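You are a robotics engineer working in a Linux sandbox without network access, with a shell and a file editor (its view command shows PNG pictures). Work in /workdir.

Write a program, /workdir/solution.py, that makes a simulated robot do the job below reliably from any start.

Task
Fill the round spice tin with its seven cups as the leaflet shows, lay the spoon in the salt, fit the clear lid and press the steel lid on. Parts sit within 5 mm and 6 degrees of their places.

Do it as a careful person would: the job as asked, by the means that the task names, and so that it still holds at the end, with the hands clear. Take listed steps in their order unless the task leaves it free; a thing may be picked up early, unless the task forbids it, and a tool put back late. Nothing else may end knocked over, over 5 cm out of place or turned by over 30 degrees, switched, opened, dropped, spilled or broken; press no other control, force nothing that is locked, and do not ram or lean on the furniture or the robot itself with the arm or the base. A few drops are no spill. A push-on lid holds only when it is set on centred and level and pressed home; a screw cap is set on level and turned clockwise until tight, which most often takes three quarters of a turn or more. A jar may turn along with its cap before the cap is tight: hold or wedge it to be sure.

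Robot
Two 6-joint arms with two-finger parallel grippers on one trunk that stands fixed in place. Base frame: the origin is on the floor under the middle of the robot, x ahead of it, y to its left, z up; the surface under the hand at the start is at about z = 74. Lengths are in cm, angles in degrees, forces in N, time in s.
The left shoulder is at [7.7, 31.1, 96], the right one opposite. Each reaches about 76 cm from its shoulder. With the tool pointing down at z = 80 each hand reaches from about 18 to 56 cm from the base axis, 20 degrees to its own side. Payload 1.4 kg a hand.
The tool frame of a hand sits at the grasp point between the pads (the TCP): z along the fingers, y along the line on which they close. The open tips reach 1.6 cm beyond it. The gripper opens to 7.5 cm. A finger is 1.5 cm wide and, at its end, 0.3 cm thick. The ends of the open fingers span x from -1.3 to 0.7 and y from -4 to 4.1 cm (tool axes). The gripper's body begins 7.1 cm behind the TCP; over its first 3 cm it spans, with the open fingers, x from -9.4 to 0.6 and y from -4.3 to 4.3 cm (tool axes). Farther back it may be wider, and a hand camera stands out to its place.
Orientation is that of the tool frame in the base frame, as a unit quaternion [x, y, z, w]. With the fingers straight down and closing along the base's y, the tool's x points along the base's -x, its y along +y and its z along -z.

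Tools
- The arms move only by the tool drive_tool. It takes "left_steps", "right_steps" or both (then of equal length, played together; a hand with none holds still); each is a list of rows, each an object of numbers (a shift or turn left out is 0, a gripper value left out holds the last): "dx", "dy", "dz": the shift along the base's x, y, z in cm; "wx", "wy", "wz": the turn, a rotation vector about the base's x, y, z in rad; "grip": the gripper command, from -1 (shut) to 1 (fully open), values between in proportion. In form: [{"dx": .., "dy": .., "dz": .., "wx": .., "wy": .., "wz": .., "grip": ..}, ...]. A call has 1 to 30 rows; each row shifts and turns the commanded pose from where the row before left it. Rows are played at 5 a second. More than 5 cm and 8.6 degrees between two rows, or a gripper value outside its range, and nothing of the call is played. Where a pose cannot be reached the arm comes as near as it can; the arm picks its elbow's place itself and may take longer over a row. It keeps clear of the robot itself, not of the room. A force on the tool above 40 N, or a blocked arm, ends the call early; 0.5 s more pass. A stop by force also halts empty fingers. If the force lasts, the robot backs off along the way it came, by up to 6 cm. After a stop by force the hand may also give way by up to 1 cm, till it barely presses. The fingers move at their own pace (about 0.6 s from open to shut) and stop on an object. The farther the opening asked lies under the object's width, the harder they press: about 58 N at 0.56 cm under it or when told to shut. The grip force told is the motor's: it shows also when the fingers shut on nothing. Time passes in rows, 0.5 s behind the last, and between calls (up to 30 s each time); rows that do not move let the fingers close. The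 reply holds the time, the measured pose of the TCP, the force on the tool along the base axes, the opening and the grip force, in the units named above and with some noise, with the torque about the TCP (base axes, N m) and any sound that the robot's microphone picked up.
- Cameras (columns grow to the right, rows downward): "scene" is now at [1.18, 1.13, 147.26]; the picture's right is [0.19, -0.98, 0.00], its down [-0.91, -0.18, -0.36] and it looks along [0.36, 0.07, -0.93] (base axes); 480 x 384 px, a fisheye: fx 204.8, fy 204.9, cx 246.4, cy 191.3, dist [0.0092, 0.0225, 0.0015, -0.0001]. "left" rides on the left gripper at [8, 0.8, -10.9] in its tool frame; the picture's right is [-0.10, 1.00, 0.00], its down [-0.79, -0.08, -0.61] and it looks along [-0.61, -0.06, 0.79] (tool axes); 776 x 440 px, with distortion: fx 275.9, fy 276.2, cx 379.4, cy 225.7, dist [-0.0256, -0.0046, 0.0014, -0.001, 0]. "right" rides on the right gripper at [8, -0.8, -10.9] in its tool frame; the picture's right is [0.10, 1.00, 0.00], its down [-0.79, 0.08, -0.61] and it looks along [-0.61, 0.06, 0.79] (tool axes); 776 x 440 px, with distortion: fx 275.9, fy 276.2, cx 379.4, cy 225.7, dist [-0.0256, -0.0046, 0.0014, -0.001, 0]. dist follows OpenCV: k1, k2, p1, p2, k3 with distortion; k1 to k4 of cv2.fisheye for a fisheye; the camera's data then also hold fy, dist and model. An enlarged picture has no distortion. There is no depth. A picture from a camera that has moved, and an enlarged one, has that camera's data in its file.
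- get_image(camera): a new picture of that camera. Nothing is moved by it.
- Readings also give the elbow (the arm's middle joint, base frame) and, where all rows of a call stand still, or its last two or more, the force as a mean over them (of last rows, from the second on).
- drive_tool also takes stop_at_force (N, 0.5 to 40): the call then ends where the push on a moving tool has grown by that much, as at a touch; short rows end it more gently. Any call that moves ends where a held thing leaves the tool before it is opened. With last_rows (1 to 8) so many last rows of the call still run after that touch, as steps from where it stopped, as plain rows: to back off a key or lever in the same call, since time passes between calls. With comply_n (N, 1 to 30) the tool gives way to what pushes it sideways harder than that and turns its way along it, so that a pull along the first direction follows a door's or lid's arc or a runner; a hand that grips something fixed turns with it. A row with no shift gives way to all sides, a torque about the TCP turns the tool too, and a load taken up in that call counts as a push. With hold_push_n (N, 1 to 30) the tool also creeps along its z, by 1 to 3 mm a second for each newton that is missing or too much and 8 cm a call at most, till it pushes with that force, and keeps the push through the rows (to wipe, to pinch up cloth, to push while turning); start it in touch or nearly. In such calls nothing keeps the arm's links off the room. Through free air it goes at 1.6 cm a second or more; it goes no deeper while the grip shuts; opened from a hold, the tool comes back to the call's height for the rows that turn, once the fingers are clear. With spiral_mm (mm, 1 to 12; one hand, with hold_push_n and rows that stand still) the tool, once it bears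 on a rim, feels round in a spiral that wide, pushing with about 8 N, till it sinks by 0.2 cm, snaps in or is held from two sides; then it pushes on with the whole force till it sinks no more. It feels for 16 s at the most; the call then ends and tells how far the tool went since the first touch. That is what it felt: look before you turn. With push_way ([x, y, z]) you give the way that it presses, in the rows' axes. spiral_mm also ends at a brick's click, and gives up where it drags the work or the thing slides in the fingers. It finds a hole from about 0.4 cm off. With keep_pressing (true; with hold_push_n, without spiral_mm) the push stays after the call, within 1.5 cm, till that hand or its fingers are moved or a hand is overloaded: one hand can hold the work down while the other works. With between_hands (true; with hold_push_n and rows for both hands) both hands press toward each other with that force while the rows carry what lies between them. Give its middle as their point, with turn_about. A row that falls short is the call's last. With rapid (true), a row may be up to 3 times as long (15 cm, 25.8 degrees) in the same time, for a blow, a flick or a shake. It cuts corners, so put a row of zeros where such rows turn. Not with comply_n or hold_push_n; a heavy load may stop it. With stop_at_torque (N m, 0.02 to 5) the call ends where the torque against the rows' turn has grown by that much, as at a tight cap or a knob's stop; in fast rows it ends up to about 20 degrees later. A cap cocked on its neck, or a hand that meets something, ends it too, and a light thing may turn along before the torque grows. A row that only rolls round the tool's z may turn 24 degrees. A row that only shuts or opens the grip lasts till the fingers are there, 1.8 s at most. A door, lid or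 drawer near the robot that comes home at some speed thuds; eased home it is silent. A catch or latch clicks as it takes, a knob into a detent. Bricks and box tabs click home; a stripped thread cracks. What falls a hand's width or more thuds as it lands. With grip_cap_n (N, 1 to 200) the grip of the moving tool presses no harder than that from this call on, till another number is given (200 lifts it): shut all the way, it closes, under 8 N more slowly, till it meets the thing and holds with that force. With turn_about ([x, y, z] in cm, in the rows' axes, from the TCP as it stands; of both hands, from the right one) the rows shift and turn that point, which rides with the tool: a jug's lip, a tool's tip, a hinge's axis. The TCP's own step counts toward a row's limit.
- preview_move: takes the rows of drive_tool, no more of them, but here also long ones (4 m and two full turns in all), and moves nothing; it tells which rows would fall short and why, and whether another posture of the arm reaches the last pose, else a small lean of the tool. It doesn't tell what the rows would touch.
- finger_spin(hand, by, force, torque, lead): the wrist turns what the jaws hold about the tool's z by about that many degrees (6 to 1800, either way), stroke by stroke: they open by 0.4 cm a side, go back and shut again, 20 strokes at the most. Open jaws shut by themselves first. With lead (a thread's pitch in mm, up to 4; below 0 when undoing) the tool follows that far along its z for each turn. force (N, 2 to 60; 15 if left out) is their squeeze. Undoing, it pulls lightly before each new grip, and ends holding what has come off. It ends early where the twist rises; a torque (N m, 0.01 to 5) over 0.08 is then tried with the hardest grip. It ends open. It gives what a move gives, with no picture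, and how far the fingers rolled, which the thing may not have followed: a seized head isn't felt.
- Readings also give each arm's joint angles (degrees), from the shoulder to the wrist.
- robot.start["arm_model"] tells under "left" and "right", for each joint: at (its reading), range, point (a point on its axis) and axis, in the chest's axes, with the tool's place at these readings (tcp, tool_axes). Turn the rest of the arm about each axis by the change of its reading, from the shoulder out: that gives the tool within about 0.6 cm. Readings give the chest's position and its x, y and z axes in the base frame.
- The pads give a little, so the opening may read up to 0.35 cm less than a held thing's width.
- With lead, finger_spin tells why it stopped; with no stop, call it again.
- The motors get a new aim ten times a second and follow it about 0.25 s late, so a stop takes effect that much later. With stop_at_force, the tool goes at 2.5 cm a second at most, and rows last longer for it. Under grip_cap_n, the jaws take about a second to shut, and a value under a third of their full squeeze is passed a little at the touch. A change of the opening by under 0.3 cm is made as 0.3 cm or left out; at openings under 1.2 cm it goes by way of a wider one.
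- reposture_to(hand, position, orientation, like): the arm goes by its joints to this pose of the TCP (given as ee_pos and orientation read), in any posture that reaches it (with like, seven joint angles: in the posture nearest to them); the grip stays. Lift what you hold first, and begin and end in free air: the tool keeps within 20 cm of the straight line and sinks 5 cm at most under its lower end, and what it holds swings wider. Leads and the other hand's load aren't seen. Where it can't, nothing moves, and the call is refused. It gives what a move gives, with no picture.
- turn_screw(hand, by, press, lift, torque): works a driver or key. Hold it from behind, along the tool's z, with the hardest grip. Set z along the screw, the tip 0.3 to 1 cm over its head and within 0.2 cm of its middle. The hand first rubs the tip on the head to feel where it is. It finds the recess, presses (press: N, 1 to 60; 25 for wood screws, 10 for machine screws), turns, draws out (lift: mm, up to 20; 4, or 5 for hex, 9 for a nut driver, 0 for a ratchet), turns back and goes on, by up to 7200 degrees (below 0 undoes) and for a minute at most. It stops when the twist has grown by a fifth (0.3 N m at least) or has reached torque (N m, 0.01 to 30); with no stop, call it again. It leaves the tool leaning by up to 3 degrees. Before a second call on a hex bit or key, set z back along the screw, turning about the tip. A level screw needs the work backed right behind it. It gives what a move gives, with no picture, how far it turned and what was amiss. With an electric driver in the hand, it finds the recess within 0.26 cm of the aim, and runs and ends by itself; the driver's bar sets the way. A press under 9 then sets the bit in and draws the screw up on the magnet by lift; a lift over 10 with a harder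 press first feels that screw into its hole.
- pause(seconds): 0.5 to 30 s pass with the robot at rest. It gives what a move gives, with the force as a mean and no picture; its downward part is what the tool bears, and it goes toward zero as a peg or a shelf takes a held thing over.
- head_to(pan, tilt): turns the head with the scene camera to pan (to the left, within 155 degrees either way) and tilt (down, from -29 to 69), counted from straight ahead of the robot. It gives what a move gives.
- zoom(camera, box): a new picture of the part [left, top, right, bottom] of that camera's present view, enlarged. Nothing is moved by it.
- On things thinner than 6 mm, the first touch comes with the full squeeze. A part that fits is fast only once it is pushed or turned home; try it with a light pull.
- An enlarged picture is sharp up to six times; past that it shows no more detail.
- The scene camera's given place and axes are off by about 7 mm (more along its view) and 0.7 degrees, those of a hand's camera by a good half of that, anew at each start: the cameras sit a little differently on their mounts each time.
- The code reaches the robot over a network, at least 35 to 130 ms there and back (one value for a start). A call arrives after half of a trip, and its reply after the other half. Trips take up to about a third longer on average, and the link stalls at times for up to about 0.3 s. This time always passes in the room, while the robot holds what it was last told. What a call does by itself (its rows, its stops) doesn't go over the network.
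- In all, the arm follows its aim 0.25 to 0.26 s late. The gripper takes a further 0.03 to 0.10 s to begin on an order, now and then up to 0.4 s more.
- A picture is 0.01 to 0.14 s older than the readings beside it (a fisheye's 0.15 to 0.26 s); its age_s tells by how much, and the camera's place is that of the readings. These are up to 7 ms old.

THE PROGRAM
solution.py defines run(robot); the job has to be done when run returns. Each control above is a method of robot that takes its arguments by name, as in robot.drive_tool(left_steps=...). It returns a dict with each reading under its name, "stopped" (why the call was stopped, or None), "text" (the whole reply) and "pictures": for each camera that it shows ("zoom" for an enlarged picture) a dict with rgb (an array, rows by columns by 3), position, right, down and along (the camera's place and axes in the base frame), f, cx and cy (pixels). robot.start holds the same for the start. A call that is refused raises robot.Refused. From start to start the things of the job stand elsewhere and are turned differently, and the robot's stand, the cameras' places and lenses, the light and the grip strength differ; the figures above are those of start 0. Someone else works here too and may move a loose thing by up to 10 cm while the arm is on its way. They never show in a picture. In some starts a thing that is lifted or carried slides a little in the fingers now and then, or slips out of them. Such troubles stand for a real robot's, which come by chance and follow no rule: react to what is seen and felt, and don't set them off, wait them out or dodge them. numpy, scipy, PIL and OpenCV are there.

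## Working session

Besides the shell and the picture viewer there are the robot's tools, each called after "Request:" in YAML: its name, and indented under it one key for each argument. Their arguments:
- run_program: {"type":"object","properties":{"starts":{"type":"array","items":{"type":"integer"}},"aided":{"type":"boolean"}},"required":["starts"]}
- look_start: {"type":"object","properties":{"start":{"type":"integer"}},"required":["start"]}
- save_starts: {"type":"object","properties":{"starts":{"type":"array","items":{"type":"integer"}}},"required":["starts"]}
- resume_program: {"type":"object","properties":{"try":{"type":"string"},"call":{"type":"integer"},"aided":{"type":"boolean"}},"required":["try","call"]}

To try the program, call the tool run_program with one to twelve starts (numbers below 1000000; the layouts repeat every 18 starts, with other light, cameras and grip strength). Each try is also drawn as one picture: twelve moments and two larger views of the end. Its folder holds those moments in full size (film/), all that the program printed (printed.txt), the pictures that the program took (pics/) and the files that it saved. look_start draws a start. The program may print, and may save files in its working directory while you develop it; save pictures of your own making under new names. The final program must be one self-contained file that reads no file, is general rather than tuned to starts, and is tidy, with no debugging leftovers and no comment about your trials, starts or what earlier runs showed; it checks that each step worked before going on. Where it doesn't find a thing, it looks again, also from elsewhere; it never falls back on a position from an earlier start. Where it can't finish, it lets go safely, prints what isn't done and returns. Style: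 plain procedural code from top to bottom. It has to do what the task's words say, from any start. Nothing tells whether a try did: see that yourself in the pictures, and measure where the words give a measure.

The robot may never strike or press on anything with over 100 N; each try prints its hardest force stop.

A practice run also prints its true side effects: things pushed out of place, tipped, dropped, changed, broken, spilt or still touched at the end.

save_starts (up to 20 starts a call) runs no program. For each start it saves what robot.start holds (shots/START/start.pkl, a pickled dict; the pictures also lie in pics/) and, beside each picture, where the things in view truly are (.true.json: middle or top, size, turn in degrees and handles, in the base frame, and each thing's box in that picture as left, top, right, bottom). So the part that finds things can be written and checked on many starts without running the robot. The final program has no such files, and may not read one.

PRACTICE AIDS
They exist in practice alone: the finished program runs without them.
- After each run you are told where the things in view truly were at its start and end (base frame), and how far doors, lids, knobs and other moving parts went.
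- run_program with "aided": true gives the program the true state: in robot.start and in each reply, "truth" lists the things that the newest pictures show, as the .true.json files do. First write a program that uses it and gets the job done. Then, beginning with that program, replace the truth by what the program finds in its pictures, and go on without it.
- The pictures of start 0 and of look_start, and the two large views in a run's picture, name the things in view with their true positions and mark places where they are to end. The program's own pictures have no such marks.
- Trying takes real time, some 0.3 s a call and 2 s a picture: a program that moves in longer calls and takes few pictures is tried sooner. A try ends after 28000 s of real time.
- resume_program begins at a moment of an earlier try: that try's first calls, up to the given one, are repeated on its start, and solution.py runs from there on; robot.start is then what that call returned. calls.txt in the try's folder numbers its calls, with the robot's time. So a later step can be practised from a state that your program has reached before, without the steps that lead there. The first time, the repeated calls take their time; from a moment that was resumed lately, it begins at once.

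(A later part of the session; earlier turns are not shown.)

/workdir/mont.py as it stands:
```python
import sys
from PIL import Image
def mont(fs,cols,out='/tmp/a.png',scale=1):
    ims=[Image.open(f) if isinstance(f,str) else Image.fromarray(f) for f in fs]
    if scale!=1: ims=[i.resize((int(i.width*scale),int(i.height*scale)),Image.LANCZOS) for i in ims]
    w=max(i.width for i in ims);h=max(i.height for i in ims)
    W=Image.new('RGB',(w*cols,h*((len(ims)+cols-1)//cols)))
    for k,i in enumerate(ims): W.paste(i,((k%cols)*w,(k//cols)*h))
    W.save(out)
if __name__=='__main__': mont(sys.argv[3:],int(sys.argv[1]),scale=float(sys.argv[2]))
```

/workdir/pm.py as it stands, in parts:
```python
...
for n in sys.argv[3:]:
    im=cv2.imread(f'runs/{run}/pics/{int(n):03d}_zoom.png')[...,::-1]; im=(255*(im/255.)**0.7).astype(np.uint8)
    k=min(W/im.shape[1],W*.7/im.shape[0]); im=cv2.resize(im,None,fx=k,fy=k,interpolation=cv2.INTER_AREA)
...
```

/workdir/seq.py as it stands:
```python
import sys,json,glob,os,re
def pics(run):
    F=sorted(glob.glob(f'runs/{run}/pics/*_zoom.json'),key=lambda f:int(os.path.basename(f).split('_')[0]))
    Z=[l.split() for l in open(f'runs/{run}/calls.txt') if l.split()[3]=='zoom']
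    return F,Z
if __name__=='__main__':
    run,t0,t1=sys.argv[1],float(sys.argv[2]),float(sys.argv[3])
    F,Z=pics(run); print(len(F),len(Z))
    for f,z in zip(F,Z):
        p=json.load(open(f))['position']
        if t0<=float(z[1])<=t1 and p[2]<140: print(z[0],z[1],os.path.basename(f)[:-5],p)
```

View /tmp/a.png

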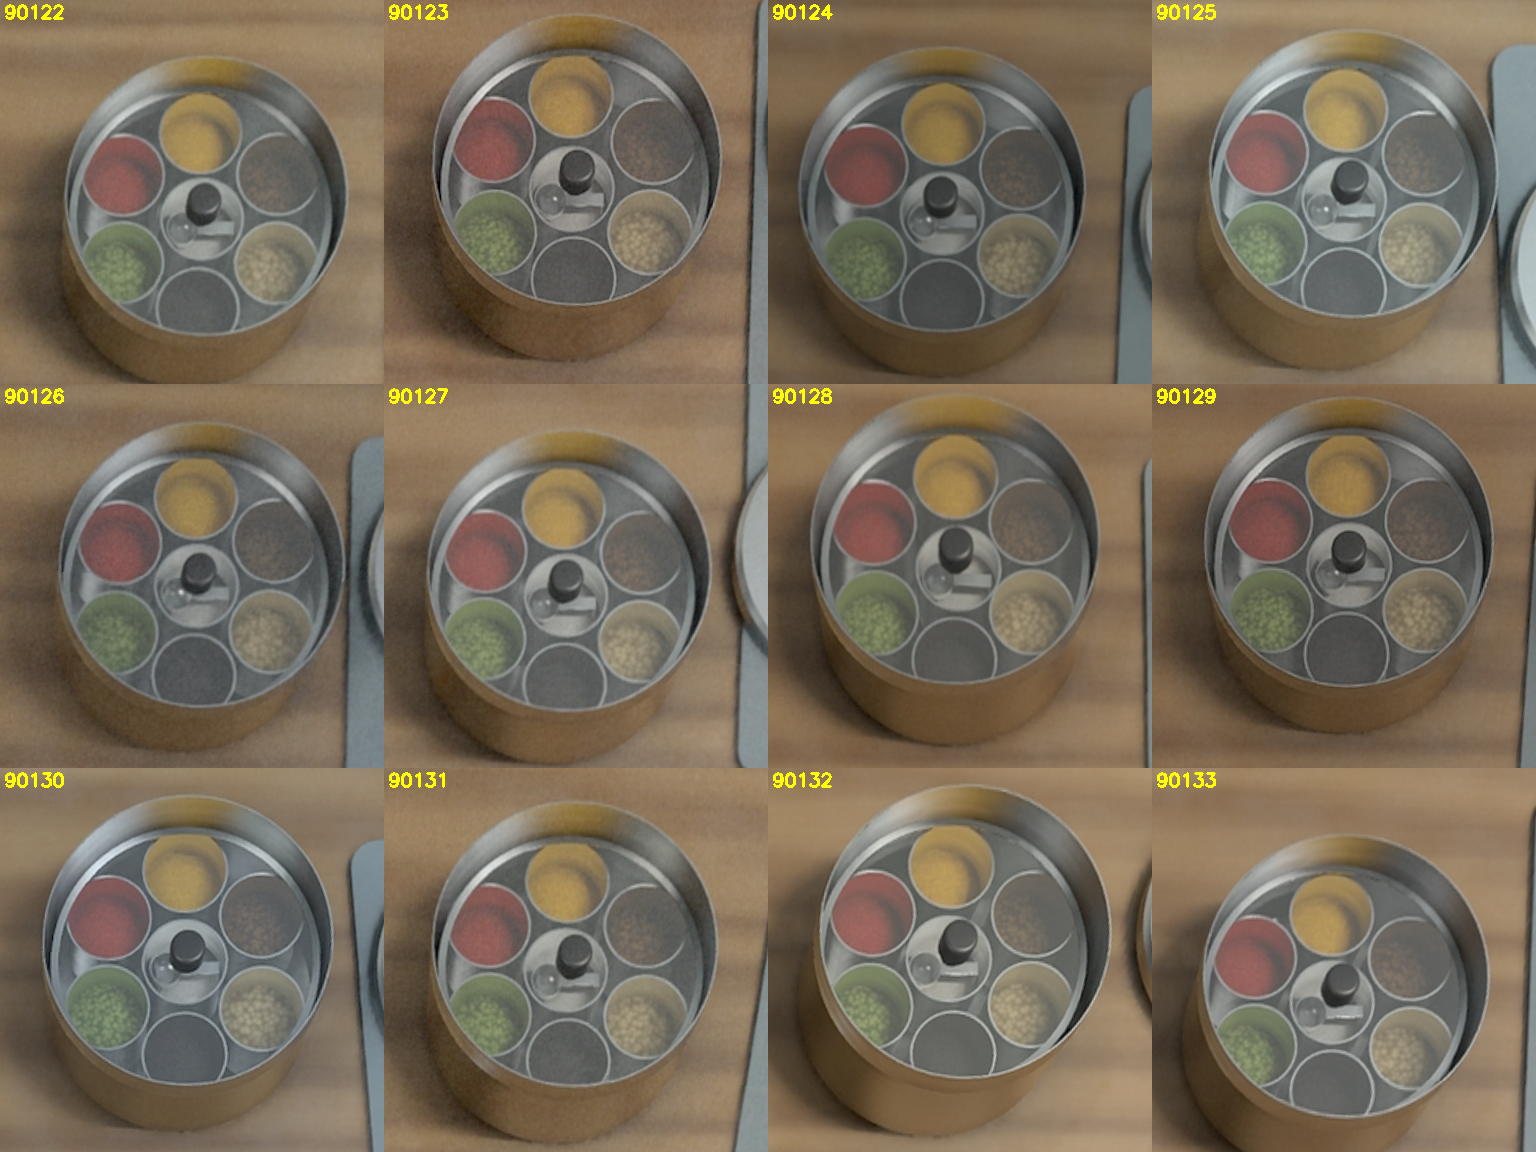

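Request:
run_program:
  starts: [90134,90135,90136,90137,90138,90139,90140,90141,90142,90143,90144,90145]

```text
start 90134: the program ran to its end; ended at 1112 s after 920 calls; force stops 0; side effects: none; picture: runs/074_start90134/film.png
truly, at the start (base frame, cm): round spice tin middle [42.0, -10.3, 77.4], turned -91.0 degrees; salt cup middle [40.0, 12.5, 76.8], turned -90.0 degrees; turmeric cup middle [28.5, 21.2, 76.8], turned 93.0 degrees; chilli cup middle [58.5, 21.7, 76.0], turned -122.0 degrees; fennel cup middle [49.0, 12.5, 76.8], turned -90.0 degrees; mustard cup middle [37.6, 22.9, 76.8], turned 61.0 degrees; coriander cup middle [46.5, 30.6, 76.8], turned -142.0 degrees; cumin cup middle [49.0, 21.5, 76.8], turned -90.0 degrees; little spice spoon middle [30.2, 11.2, 75.2], turned -76.0 degrees; clear inner lid middle [30.6, -53.3, 75.5], turned 88.0 degrees; spice tin lid middle [46.0, -32.2, 76.1], turned 92.0 degrees; grey drying mat middle [41.4, -40.9, 74.2], turned -88.0 degrees; square beech board middle [40.0, 21.5, 74.4], turned -90.0 degrees
truly, at the end (base frame, cm): round spice tin middle [42.0, -10.3, 77.4], turned -91.0 degrees; salt cup middle [42.1, -10.3, 76.3], turned -110.0 degrees; turmeric cup middle [47.7, -10.5, 76.3], turned 171.0 degrees; fennel cup middle [39.4, -5.3, 76.3], turned -130.0 degrees; mustard cup middle [36.3, -10.3, 76.3], turned 74.0 degrees; cumin cup middle [44.9, -15.3, 76.3], turned -152.0 degrees; little spice spoon middle [42.0, -10.4, 76.9], turned -90.0 degrees; spice tin lid middle [42.0, -10.3, 81.4], turned 27.0 degrees; grey drying mat middle [41.4, -40.9, 74.2], turned -88.0 degrees
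Done.

start 90135: the program ran to its end; ended at 1579 s after 1155 calls; force stops 0; side effects: none; picture: runs/074_start90135/film.png
truly, at the start (base frame, cm): round spice tin middle [48.5, -7.0, 77.4], turned -90.0 degrees; salt cup middle [40.9, 6.8, 76.7], turned -108.0 degrees; turmeric cup middle [36.0, 21.5, 76.8], turned -90.0 degrees; chilli cup middle [54.2, 27.2, 76.8], turned -143.0 degrees; fennel cup middle [61.6, 14.0, 76.3], turned 88.0 degrees; mustard cup middle [33.2, 37.5, 76.4], turned -119.0 degrees; coriander cup middle [51.1, 37.5, 76.4], turned 55.0 degrees; cumin cup middle [64.9, 25.6, 76.0], turned -87.0 degrees; little spice spoon middle [31.0, 15.2, 74.9], turned 48.0 degrees; clear inner lid middle [40.9, -55.5, 75.5], turned -106.0 degrees; spice tin lid middle [43.2, -30.8, 76.1], turned -147.0 degrees; square beech board middle [45.0, 21.5, 74.4], turned -90.0 degrees; grey drying mat middle [44.9, -38.2, 74.2], turned -90.0 degrees
truly, at the end (base frame, cm): round spice tin middle [48.5, -7.0, 77.4], turned -90.0 degrees; salt cup middle [48.6, -6.8, 76.3], turned 151.0 degrees; turmeric cup middle [54.3, -7.0, 76.3], turned -158.0 degrees; chilli cup middle [51.4, -2.2, 76.3], turned -154.0 degrees; fennel cup middle [45.7, -2.0, 76.3], turned 126.0 degrees; mustard cup middle [42.8, -7.0, 76.3], turned 129.0 degrees; coriander cup middle [45.7, -12.0, 76.3], turned -1.0 degrees; cumin cup middle [51.5, -11.9, 76.3], turned -63.0 degrees; little spice spoon middle [48.6, -6.9, 76.9], turned -90.0 degrees; clear inner lid middle [48.4, -7.0, 79.3], turned 11.0 degrees; spice tin lid middle [48.5, -7.0, 81.4], turned -117.0 degrees; grey drying mat middle [44.9, -38.2, 74.2], turned -90.0 degrees
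A move was cut short: stopped in row 12 (left hand): the held thing left the tool; the commanded pose is now the measured one
Done.

start 90136: the program ran to its end; ended at 1115 s after 885 calls; force stops 0; side effects: none; picture: runs/074_start90136/film.png
truly, at the start (base frame, cm): round spice tin middle [35.4, -14.4, 77.4], turned -83.0 degrees; salt cup middle [32.6, 1.7, 76.6], turned -6.0 degrees; turmeric cup middle [23.1, 15.4, 76.8], turned 154.0 degrees; chilli cup middle [44.0, 25.5, 76.8], turned -90.0 degrees; fennel cup middle [44.0, 7.5, 76.8], turned -90.0 degrees; mustard cup middle [25.4, 29.8, 76.8], turned -132.0 degrees; coriander cup middle [34.1, 23.0, 76.8], turned 93.0 degrees; cumin cup middle [44.0, 16.5, 76.8], turned -90.0 degrees; little spice spoon middle [20.1, 3.9, 75.0], turned 152.0 degrees; clear inner lid middle [28.6, -58.4, 75.5], turned 85.0 degrees; spice tin lid middle [41.6, -40.2, 76.1], turned 82.0 degrees; square beech board middle [35.0, 16.5, 74.4], turned -90.0 degrees; grey drying mat middle [35.7, -48.0, 74.2], turned -98.0 degrees; spice tin leaflet middle [69.3, -15.4, 87.3], turned -96.0 degrees
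truly, at the end (base frame, cm): round spice tin middle [35.4, -14.4, 77.4], turned -83.0 degrees; salt cup middle [35.4, -14.5, 76.3], turned -115.0 degrees; turmeric cup middle [41.1, -14.4, 76.3], turned 0.0 degrees; chilli cup middle [38.5, -9.3, 76.3], turned -51.0 degrees; fennel cup middle [32.5, -9.6, 76.3], turned -16.0 degrees; mustard cup middle [29.7, -14.4, 76.3], turned -42.0 degrees; coriander cup middle [32.5, -19.3, 76.3], turned 70.0 degrees; cumin cup middle [38.2, -19.4, 76.3], turned -145.0 degrees; little spice spoon middle [35.5, -14.7, 76.9], turned -91.0 degrees; clear inner lid middle [35.5, -14.4, 79.3], turned 171.0 degrees; spice tin lid middle [35.4, -14.4, 81.4], turned 152.0 degrees; grey drying mat middle [35.7, -48.0, 74.2], turned -98.0 degrees
Done.

start 90137: the program ran to its end; ended at 1046 s after 868 calls; force stops 0; side effects: none; picture: runs/074_start90137/film.png
truly, at the start (base frame, cm): round spice tin middle [42.2, -7.8, 77.4], turned -90.0 degrees; salt cup middle [45.1, 13.9, 76.8], turned 178.0 degrees; turmeric cup middle [30.4, 37.1, 76.5], turned 118.0 degrees; chilli cup middle [55.4, 28.9, 76.5], turned 22.0 degrees; fennel cup middle [59.2, 17.0, 76.0], turned -157.0 degrees; mustard cup middle [44.2, 38.4, 76.0], turned 91.0 degrees; coriander cup middle [31.3, 20.5, 76.8], turned -26.0 degrees; cumin cup middle [49.0, 21.5, 76.8], turned -90.0 degrees; little spice spoon middle [32.8, 11.5, 75.2], turned -128.0 degrees; clear inner lid middle [41.3, -52.6, 75.5], turned 168.0 degrees; spice tin lid middle [46.3, -30.5, 76.1], turned 93.0 degrees; square beech board middle [40.0, 21.5, 74.4], turned -90.0 degrees; grey drying mat middle [42.0, -39.3, 74.2], turned -87.0 degrees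; spice tin leaflet middle [71.9, -12.3, 87.3], turned -94.0 degrees
truly, at the end (base frame, cm): round spice tin middle [42.3, -7.8, 77.4], turned -90.0 degrees; salt cup middle [42.3, -7.8, 76.3], turned 158.0 degrees; turmeric cup middle [48.0, -7.8, 76.3], turned 28.0 degrees; chilli cup middle [45.3, -2.8, 76.3], turned 57.0 degrees; fennel cup middle [39.6, -3.0, 76.3], turned 136.0 degrees; mustard cup middle [36.5, -7.8, 76.3], turned 77.0 degrees; coriander cup middle [39.5, -12.7, 76.3], turned 143.0 degrees; cumin cup middle [45.2, -12.8, 76.3], turned -150.0 degrees; little spice spoon middle [42.3, -8.0, 76.9], turned -90.0 degrees; clear inner lid middle [42.3, -7.8, 79.3], turned 113.0 degrees; spice tin lid middle [42.3, -7.8, 81.4], turned -131.0 degrees; grey drying mat middle [42.0, -39.3, 74.2], turned -87.0 degrees
Done.

start 90138: the program ran to its end; ended at 1785 s after 1079 calls; force stops 0; side effects: none; picture: runs/074_start90138/film.png
truly, at the start (base frame, cm): round spice tin middle [38.0, -24.8, 77.4], turned -89.0 degrees; salt cup middle [35.0, -2.5, 76.8], turned -90.0 degrees; turmeric cup middle [27.9, 5.0, 76.8], turned 104.0 degrees; chilli cup middle [44.0, 15.5, 76.8], turned -90.0 degrees; fennel cup middle [44.0, -2.5, 76.8], turned -90.0 degrees; mustard cup middle [27.4, 16.0, 76.8], turned -94.0 degrees; coriander cup middle [35.9, 22.4, 76.4], turned -13.0 degrees; cumin cup middle [48.7, 7.0, 76.8], turned -34.0 degrees; little spice spoon middle [21.7, -8.1, 74.5], turned 162.0 degrees; clear inner lid middle [36.4, -68.9, 75.5], turned -113.0 degrees; spice tin lid middle [42.0, -46.5, 76.1], turned 90.0 degrees; grey drying mat middle [37.2, -55.0, 74.2], turned -90.0 degrees; square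 beech board middle [35.0, 6.5, 74.4], turned -90.0 degrees; spice tin leaflet middle [69.3, -25.3, 87.3], turned -83.0 degrees
truly, at the end (base frame, cm): round spice tin middle [38.0, -24.8, 77.4], turned -89.0 degrees; salt cup middle [38.0, -24.8, 76.3], turned -126.0 degrees; turmeric cup middle [43.7, -24.8, 76.3], turned 19.0 degrees; chilli cup middle [40.8, -19.8, 76.3], turned -93.0 degrees; fennel cup middle [35.2, -19.8, 76.3], turned -135.0 degrees; mustard cup middle [32.1, -24.8, 76.3], turned -159.0 degrees; coriander cup middle [35.0, -29.6, 76.3], turned -45.0 degrees; cumin cup middle [40.9, -29.8, 76.3], turned -148.0 degrees; little spice spoon middle [38.0, -24.8, 76.9], turned -90.0 degrees; spice tin lid middle [38.0, -24.8, 81.4], turned 125.0 degrees; grey drying mat middle [37.2, -55.0, 74.2], turned -90.0 degrees
A move was cut short: the arm would meet the robot itself
A move was cut short: the arm would meet the robot itself
A move was cut short: the arm would meet the robot itself
A move was cut short: the arm would meet the robot itself
A move was cut short: the arm would meet the robot itself
Done.

start 90139: the program ran to its end; ended at 1388 s after 1101 calls; force stops 0; side effects: none; picture: runs/074_start90139/film.png
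truly, at the start (base frame, cm): round spice tin middle [53.5, -12.0, 77.4], turned -90.0 degrees; salt cup middle [57.2, 10.1, 76.8], turned -67.0 degrees; turmeric cup middle [45.0, 15.7, 76.8], turned -110.0 degrees; chilli cup middle [58.7, 21.1, 76.8], turned 94.0 degrees; fennel cup middle [66.6, 14.2, 76.3], turned -4.0 degrees; mustard cup middle [38.7, 24.7, 76.8], turned 64.0 degrees; coriander cup middle [49.5, 32.6, 76.4], turned 10.0 degrees; cumin cup middle [69.8, 24.5, 76.0], turned -133.0 degrees; little spice spoon middle [41.0, 2.3, 74.8], turned 41.0 degrees; clear inner lid middle [41.5, -59.7, 75.5], turned -74.0 degrees; spice tin lid middle [54.0, -32.4, 76.1], turned -91.0 degrees; grey drying mat middle [52.2, -43.2, 74.2], turned -92.0 degrees; square beech board middle [50.0, 16.5, 74.4], turned -90.0 degrees
truly, at the end (base frame, cm): round spice tin middle [53.5, -12.0, 77.4], turned -90.0 degrees; salt cup middle [53.6, -12.0, 76.3], turned -102.0 degrees; turmeric cup middle [59.4, -11.9, 76.3], turned -169.0 degrees; mustard cup middle [47.9, -12.1, 76.3], turned -18.0 degrees; coriander cup middle [50.7, -16.9, 76.3], turned -29.0 degrees; little spice spoon middle [53.6, -11.9, 76.9], turned -89.0 degrees; spice tin lid middle [53.5, -12.0, 81.4], turned -66.0 degrees
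Done.

start 90140: the program ran to its end; ended at 1175 s after 915 calls; force stops 0; side effects: none; picture: runs/074_start90140/film.png
truly, at the start (base frame, cm): round spice tin middle [48.5, -12.0, 77.4], turned -90.0 degrees; salt cup middle [45.0, 7.5, 76.8], turned -90.0 degrees; turmeric cup middle [44.0, 14.9, 76.8], turned -15.0 degrees; chilli cup middle [64.4, 12.3, 76.0], turned 76.0 degrees; fennel cup middle [54.0, 7.5, 76.8], turned -90.0 degrees; mustard cup middle [38.4, 31.2, 76.7], turned 94.0 degrees; coriander cup middle [48.0, 27.4, 76.8], turned -22.0 degrees; cumin cup middle [61.2, 26.1, 76.4], turned -12.0 degrees; little spice spoon middle [34.7, 0.2, 74.4], turned -91.0 degrees; clear inner lid middle [38.6, -61.5, 75.5], turned -74.0 degrees; spice tin lid middle [36.8, -36.4, 76.1], turned 37.0 degrees; grey drying mat middle [46.9, -44.2, 74.2], turned -90.0 degrees; square beech board middle [45.0, 16.5, 74.4], turned -90.0 degrees
truly, at the end (base frame, cm): round spice tin middle [48.5, -12.0, 77.4], turned -90.0 degrees; salt cup middle [48.5, -11.9, 76.3], turned -110.0 degrees; turmeric cup middle [54.3, -12.2, 76.3], turned -79.0 degrees; fennel cup middle [45.7, -7.0, 76.3], turned -31.0 degrees; mustard cup middle [42.8, -12.1, 76.3], turned 0.0 degrees; coriander cup middle [45.7, -17.0, 76.3], turned -50.0 degrees; little spice spoon middle [48.6, -12.0, 76.9], turned -90.0 degrees; spice tin lid middle [48.5, -12.0, 81.4], turned 67.0 degrees; grey drying mat middle [46.9, -44.2, 74.2], turned -90.0 degrees
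Done.

start 90141: the program ran to its end; ended at 867 s after 687 calls; force stops 0; side effects: none; picture: runs/074_start90141/film.png
truly, at the start (base frame, cm): round spice tin middle [50.5, -8.3, 77.4], turned -94.0 degrees; salt cup middle [46.1, 10.5, 76.8], turned 111.0 degrees; turmeric cup middle [44.2, 24.3, 76.8], turned -60.0 degrees; chilli cup middle [59.0, 30.5, 76.8], turned -90.0 degrees; fennel cup middle [59.0, 12.5, 76.8], turned -90.0 degrees; mustard cup middle [38.3, 33.8, 76.8], turned 51.0 degrees; coriander cup middle [50.6, 34.2, 76.8], turned 77.0 degrees; cumin cup middle [67.2, 21.3, 76.0], turned 179.0 degrees; little spice spoon middle [35.6, 11.6, 74.8], turned -64.0 degrees; clear inner lid middle [50.3, -55.6, 75.5], turned -148.0 degrees; spice tin lid middle [56.3, -30.9, 76.1], turned 88.0 degrees; grey drying mat middle [51.2, -39.2, 74.2], turned -92.0 degrees; square beech board middle [50.0, 21.5, 74.4], turned -90.0 degrees
truly, at the end (base frame, cm): round spice tin middle [50.5, -8.3, 77.4], turned -94.0 degrees; salt cup middle [50.5, -8.3, 76.3], turned 92.0 degrees; turmeric cup middle [56.3, -8.3, 76.3], turned -80.0 degrees; chilli cup middle [53.5, -3.1, 76.3], turned -124.0 degrees; fennel cup middle [47.8, -3.1, 76.3], turned -37.0 degrees; mustard cup middle [38.3, 33.8, 76.8], turned 51.0 degrees; coriander cup middle [50.6, 34.2, 76.8], turned 77.0 degrees; cumin cup middle [37.7, -7.5, 76.7], turned 79.0 degrees; little spice spoon middle [35.6, 11.6, 74.8], turned -64.0 degrees; clear inner lid middle [50.3, -55.6, 75.5], turned -148.0 degrees; spice tin lid middle [56.3, -30.9, 76.1], turned 88.0 degrees; grey drying mat middle [51.2, -39.2, 74.2], turned -92.0 degrees
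A move was cut short: stopped in row 8 (right hand): the held thing left the tool; the commanded pose is now the measured one
Not done: the cups in the tin, the spoon in the salt, the clear lid fitted, the steel lid pressed on

start 90142: the program ran to its end; ended at 1005 s after 847 calls; force stops 0; side effects: none; picture: runs/074_start90142/film.png
truly, at the start (base frame, cm): round spice tin middle [43.5, -2.0, 77.4], turned -90.0 degrees; salt cup middle [40.0, 17.5, 76.8], turned -90.0 degrees; turmeric cup middle [31.0, 26.5, 76.8], turned -90.0 degrees; chilli cup middle [58.2, 33.4, 76.0], turned -98.0 degrees; fennel cup middle [49.0, 17.5, 76.8], turned -90.0 degrees; mustard cup middle [52.0, 42.1, 76.5], turned 122.0 degrees; coriander cup middle [41.5, 25.6, 76.8], turned 87.0 degrees; cumin cup middle [56.7, 24.4, 76.0], turned -158.0 degrees; little spice spoon middle [34.1, 14.2, 75.2], turned 75.0 degrees; clear inner lid middle [34.2, -47.6, 75.5], turned 66.0 degrees; spice tin lid middle [44.5, -24.3, 76.1], turned 88.0 degrees; square beech board middle [40.0, 26.5, 74.4], turned -90.0 degrees; grey drying mat middle [39.4, -32.6, 74.2], turned -92.0 degrees; spice tin leaflet middle [72.6, 1.5, 87.3], turned -90.0 degrees
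truly, at the end (base frame, cm): round spice tin middle [43.5, -2.0, 77.4], turned -90.0 degrees; salt cup middle [43.6, -2.3, 76.3], turned -95.0 degrees; turmeric cup middle [49.4, -2.1, 76.3], turned -166.0 degrees; chilli cup middle [46.4, 2.7, 76.3], turned -55.0 degrees; fennel cup middle [40.6, 2.9, 76.3], turned -135.0 degrees; mustard cup middle [37.9, -2.1, 76.3], turned 105.0 degrees; coriander cup middle [40.6, -7.1, 76.3], turned -29.0 degrees; cumin cup middle [46.4, -7.2, 76.3], turned 127.0 degrees; little spice spoon middle [43.5, -2.4, 76.9], turned -91.0 degrees; clear inner lid middle [43.6, -1.9, 79.3], turned 127.0 degrees; spice tin lid middle [43.5, -2.0, 81.4], turned 118.0 degrees; grey drying mat middle [39.4, -32.6, 74.2], turned -92.0 degrees; square beech board middle [40.0, 26.5, 74.4], turned -90.0 degrees
Done.

start 90143: the program ran to its end; ended at 1214 s after 961 calls; force stops 0; side effects: none; picture: runs/074_start90143/film.png
truly, at the start (base frame, cm): round spice tin middle [48.5, -17.0, 77.4], turned -90.0 degrees; salt cup middle [45.1, 5.3, 76.8], turned -91.0 degrees; turmeric cup middle [36.0, 19.9, 76.8], turned -125.0 degrees; chilli cup middle [62.3, 12.7, 76.0], turned -126.0 degrees; fennel cup middle [54.1, 5.1, 76.8], turned -91.0 degrees; mustard cup middle [38.8, 28.2, 76.8], turned -53.0 degrees; coriander cup middle [46.2, 15.5, 76.8], turned -70.0 degrees; cumin cup middle [54.3, 14.1, 76.8], turned -91.0 degrees; little spice spoon middle [31.3, 2.4, 75.2], turned -124.0 degrees; clear inner lid middle [43.5, -64.2, 75.5], turned 134.0 degrees; spice tin lid middle [46.0, -37.8, 76.1], turned 175.0 degrees; square beech board middle [45.3, 14.3, 74.4], turned -91.0 degrees; grey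 drying mat middle [47.7, -46.8, 74.2], turned -88.0 degrees
truly, at the end (base frame, cm): round spice tin middle [48.5, -17.0, 77.4], turned -90.0 degrees; salt cup middle [48.7, -17.1, 76.3], turned -118.0 degrees; turmeric cup middle [54.3, -16.9, 76.3], turned 162.0 degrees; fennel cup middle [45.7, -12.2, 76.3], turned -27.0 degrees; mustard cup middle [42.9, -16.9, 76.3], turned -151.0 degrees; coriander cup middle [45.7, -22.0, 76.3], turned -87.0 degrees; cumin cup middle [51.5, -22.0, 76.3], turned 65.0 degrees; little spice spoon middle [48.7, -17.2, 76.9], turned -90.0 degrees; spice tin lid middle [48.5, -17.0, 81.4], turned -160.0 degrees; grey drying mat middle [47.7, -46.8, 74.2], turned -88.0 degrees
Done.

start 90144: the program ran to its end; ended at 1159 s after 955 calls; force stops 0; side effects: none; picture: runs/074_start90144/film.png
truly, at the start (base frame, cm): round spice tin middle [43.5, -12.0, 77.4], turned -90.0 degrees; salt cup middle [27.2, 22.9, 76.8], turned -97.0 degrees; turmeric cup middle [37.8, 16.3, 76.8], turned 177.0 degrees; chilli cup middle [59.4, 26.2, 76.0], turned -12.0 degrees; fennel cup middle [49.0, 7.5, 76.8], turned -90.0 degrees; mustard cup middle [27.6, 31.8, 76.5], turned 11.0 degrees; coriander cup middle [49.8, 27.8, 76.8], turned -106.0 degrees; cumin cup middle [51.0, 17.7, 76.8], turned 158.0 degrees; little spice spoon middle [27.7, 3.9, 75.2], turned 149.0 degrees; clear inner lid middle [34.7, -56.6, 75.5], turned 24.0 degrees; spice tin lid middle [46.3, -33.1, 76.1], turned 89.0 degrees; square beech board middle [40.0, 16.5, 74.4], turned -90.0 degrees; grey drying mat middle [41.5, -41.5, 74.2], turned -91.0 degrees; spice tin leaflet middle [72.5, -15.3, 87.3], turned -88.0 degrees
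truly, at the end (base frame, cm): round spice tin middle [43.5, -12.0, 77.4], turned -90.0 degrees; salt cup middle [43.5, -12.3, 76.3], turned -53.0 degrees; turmeric cup middle [49.2, -12.1, 76.3], turned 105.0 degrees; fennel cup middle [40.7, -7.1, 76.3], turned -123.0 degrees; mustard cup middle [37.8, -12.0, 76.3], turned -84.0 degrees; cumin cup middle [46.5, -17.0, 76.3], turned -61.0 degrees; little spice spoon middle [43.5, -12.3, 76.9], turned -92.0 degrees; spice tin lid middle [43.5, -12.0, 81.4], turned -145.0 degrees; grey drying mat middle [41.5, -41.5, 74.2], turned -91.0 degrees
Done.

start 90145: the program ran to its end; ended at 1331 s after 1042 calls; force stops 0; side effects: none; picture: runs/074_start90145/film.png
truly, at the start (base frame, cm): round spice tin middle [49.1, -12.8, 77.4], turned -84.0 degrees; salt cup middle [34.3, 18.3, 76.5], turned -48.0 degrees; turmeric cup middle [47.7, 31.9, 76.5], turned 2.0 degrees; chilli cup middle [66.3, 16.6, 76.4], turned -93.0 degrees; fennel cup middle [59.0, 7.5, 76.8], turned -90.0 degrees; mustard cup middle [57.6, 28.3, 76.8], turned -30.0 degrees; coriander cup middle [50.7, 19.7, 76.8], turned 88.0 degrees; cumin cup middle [59.0, 16.5, 76.8], turned -90.0 degrees; little spice spoon middle [40.2, 5.7, 75.2], turned -105.0 degrees; clear inner lid middle [47.0, -58.9, 75.5], turned -140.0 degrees; spice tin lid middle [53.8, -33.9, 76.1], turned -179.0 degrees; square beech board middle [50.0, 16.5, 74.4], turned -90.0 degrees
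truly, at the end (base frame, cm): round spice tin middle [49.1, -12.7, 77.4], turned -84.0 degrees; salt cup middle [49.1, -12.8, 76.3], turned -89.0 degrees; turmeric cup middle [55.0, -13.0, 76.3], turned -61.0 degrees; fennel cup middle [46.5, -7.7, 76.3], turned -162.0 degrees; coriander cup middle [46.2, -17.7, 76.3], turned 132.0 degrees; cumin cup middle [52.0, -17.7, 76.3], turned 163.0 degrees; little spice spoon middle [49.2, -12.9, 76.9], turned -84.0 degrees; spice tin lid middle [49.1, -12.7, 81.4], turned -138.0 degrees; grey drying mat middle [52.9, -44.2, 74.2], turned -92.0 degrees
Done.
```

```bash
cd /workdir; tail -64 runs/074_start90141/calls.txt | tr '\n' ';'; echo; python3 seq.py 074_start90141 780 900; ls runs/074_start90141/pics/*_zoom.png | sed 's/.*\///; s/_zoom.png//' | sort -n | tail -30 | tr '\n' ' '; python3 chk.py 074 '{"134":[42,-10.3],"135":[48.5,-7],"136":[35.4,-14.4],"137":[42.3,-7.8],"138":[38,-24.8],"139":[53.5,-12],"140":[48.5,-12],"141":[44.5,-8.3],"142":[43.5,-2],"143":[48.5,-17],"144":[43.5,-12],"145":[49.1,-12.8]}'
```

```text
624 804.2 s drive_tool;625 807.5 s drive_tool;626 807.7 s zoom;627 814.6 s drive_tool;628 818.2 s drive_tool;629 819.8 s drive_tool;630 819.9 s zoom;631 820.0 s zoom;632 820.0 s zoom;633 820.1 s zoom;634 820.2 s zoom;635 820.3 s zoom;636 820.4 s zoom;637 820.5 s zoom;638 824.8 s head_to;639 825.9 s pause;640 826.0 s get_image;641 826.0 s zoom;642 826.1 s zoom;643 826.2 s zoom;644 826.3 s zoom;645 826.4 s zoom;646 826.5 s zoom;647 826.6 s zoom;648 826.6 s zoom;649 839.0 s drive_tool;650 841.4 s drive_tool;651 841.5 s zoom;652 848.3 s drive_tool;653 850.9 s drive_tool;654 852.5 s drive_tool;655 853.7 s head_to;656 854.8 s pause;657 854.9 s get_image;658 854.9 s zoom;659 855.0 s zoom;660 855.1 s zoom;661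 855.2 s zoom;662 855.3 s zoom;663 855.4 s zoom;664 855.5 s zoom;665 855.5 s zoom;666 859.6 s head_to;667 860.7 s pause;668 860.8 s get_image;669 860.9 s zoom;670 860.9 s zoom;671 861.0 s zoom;672 861.1 s zoom;673 861.2 s zoom;674 861.3 s zoom;675 861.4 s zoom;676 861.5 s zoom;677 865.6 s head_to;678 866.7 s pause;679 866.8 s get_image;680 866.9 s zoom;681 866.9 s zoom;682 867.0 s zoom;683 867.1 s zoom;684 867.2 s zoom;685 867.3 s zoom;686 867.3 s zoom;687 867.4 s zoom;
248 248
612 780.1 661_zoom [26.86, -12.06, 95.82]
626 807.7 675_zoom [28.66, 0.5, 95.95]
651 841.5 701_zoom [29.94, -8.26, 98.7]
694 695 696 697 698 701 708 709 710 711 712 713 714 715 719 720 721 722 723 724 725 726 730 731 732 733 734 735 736 737 
```

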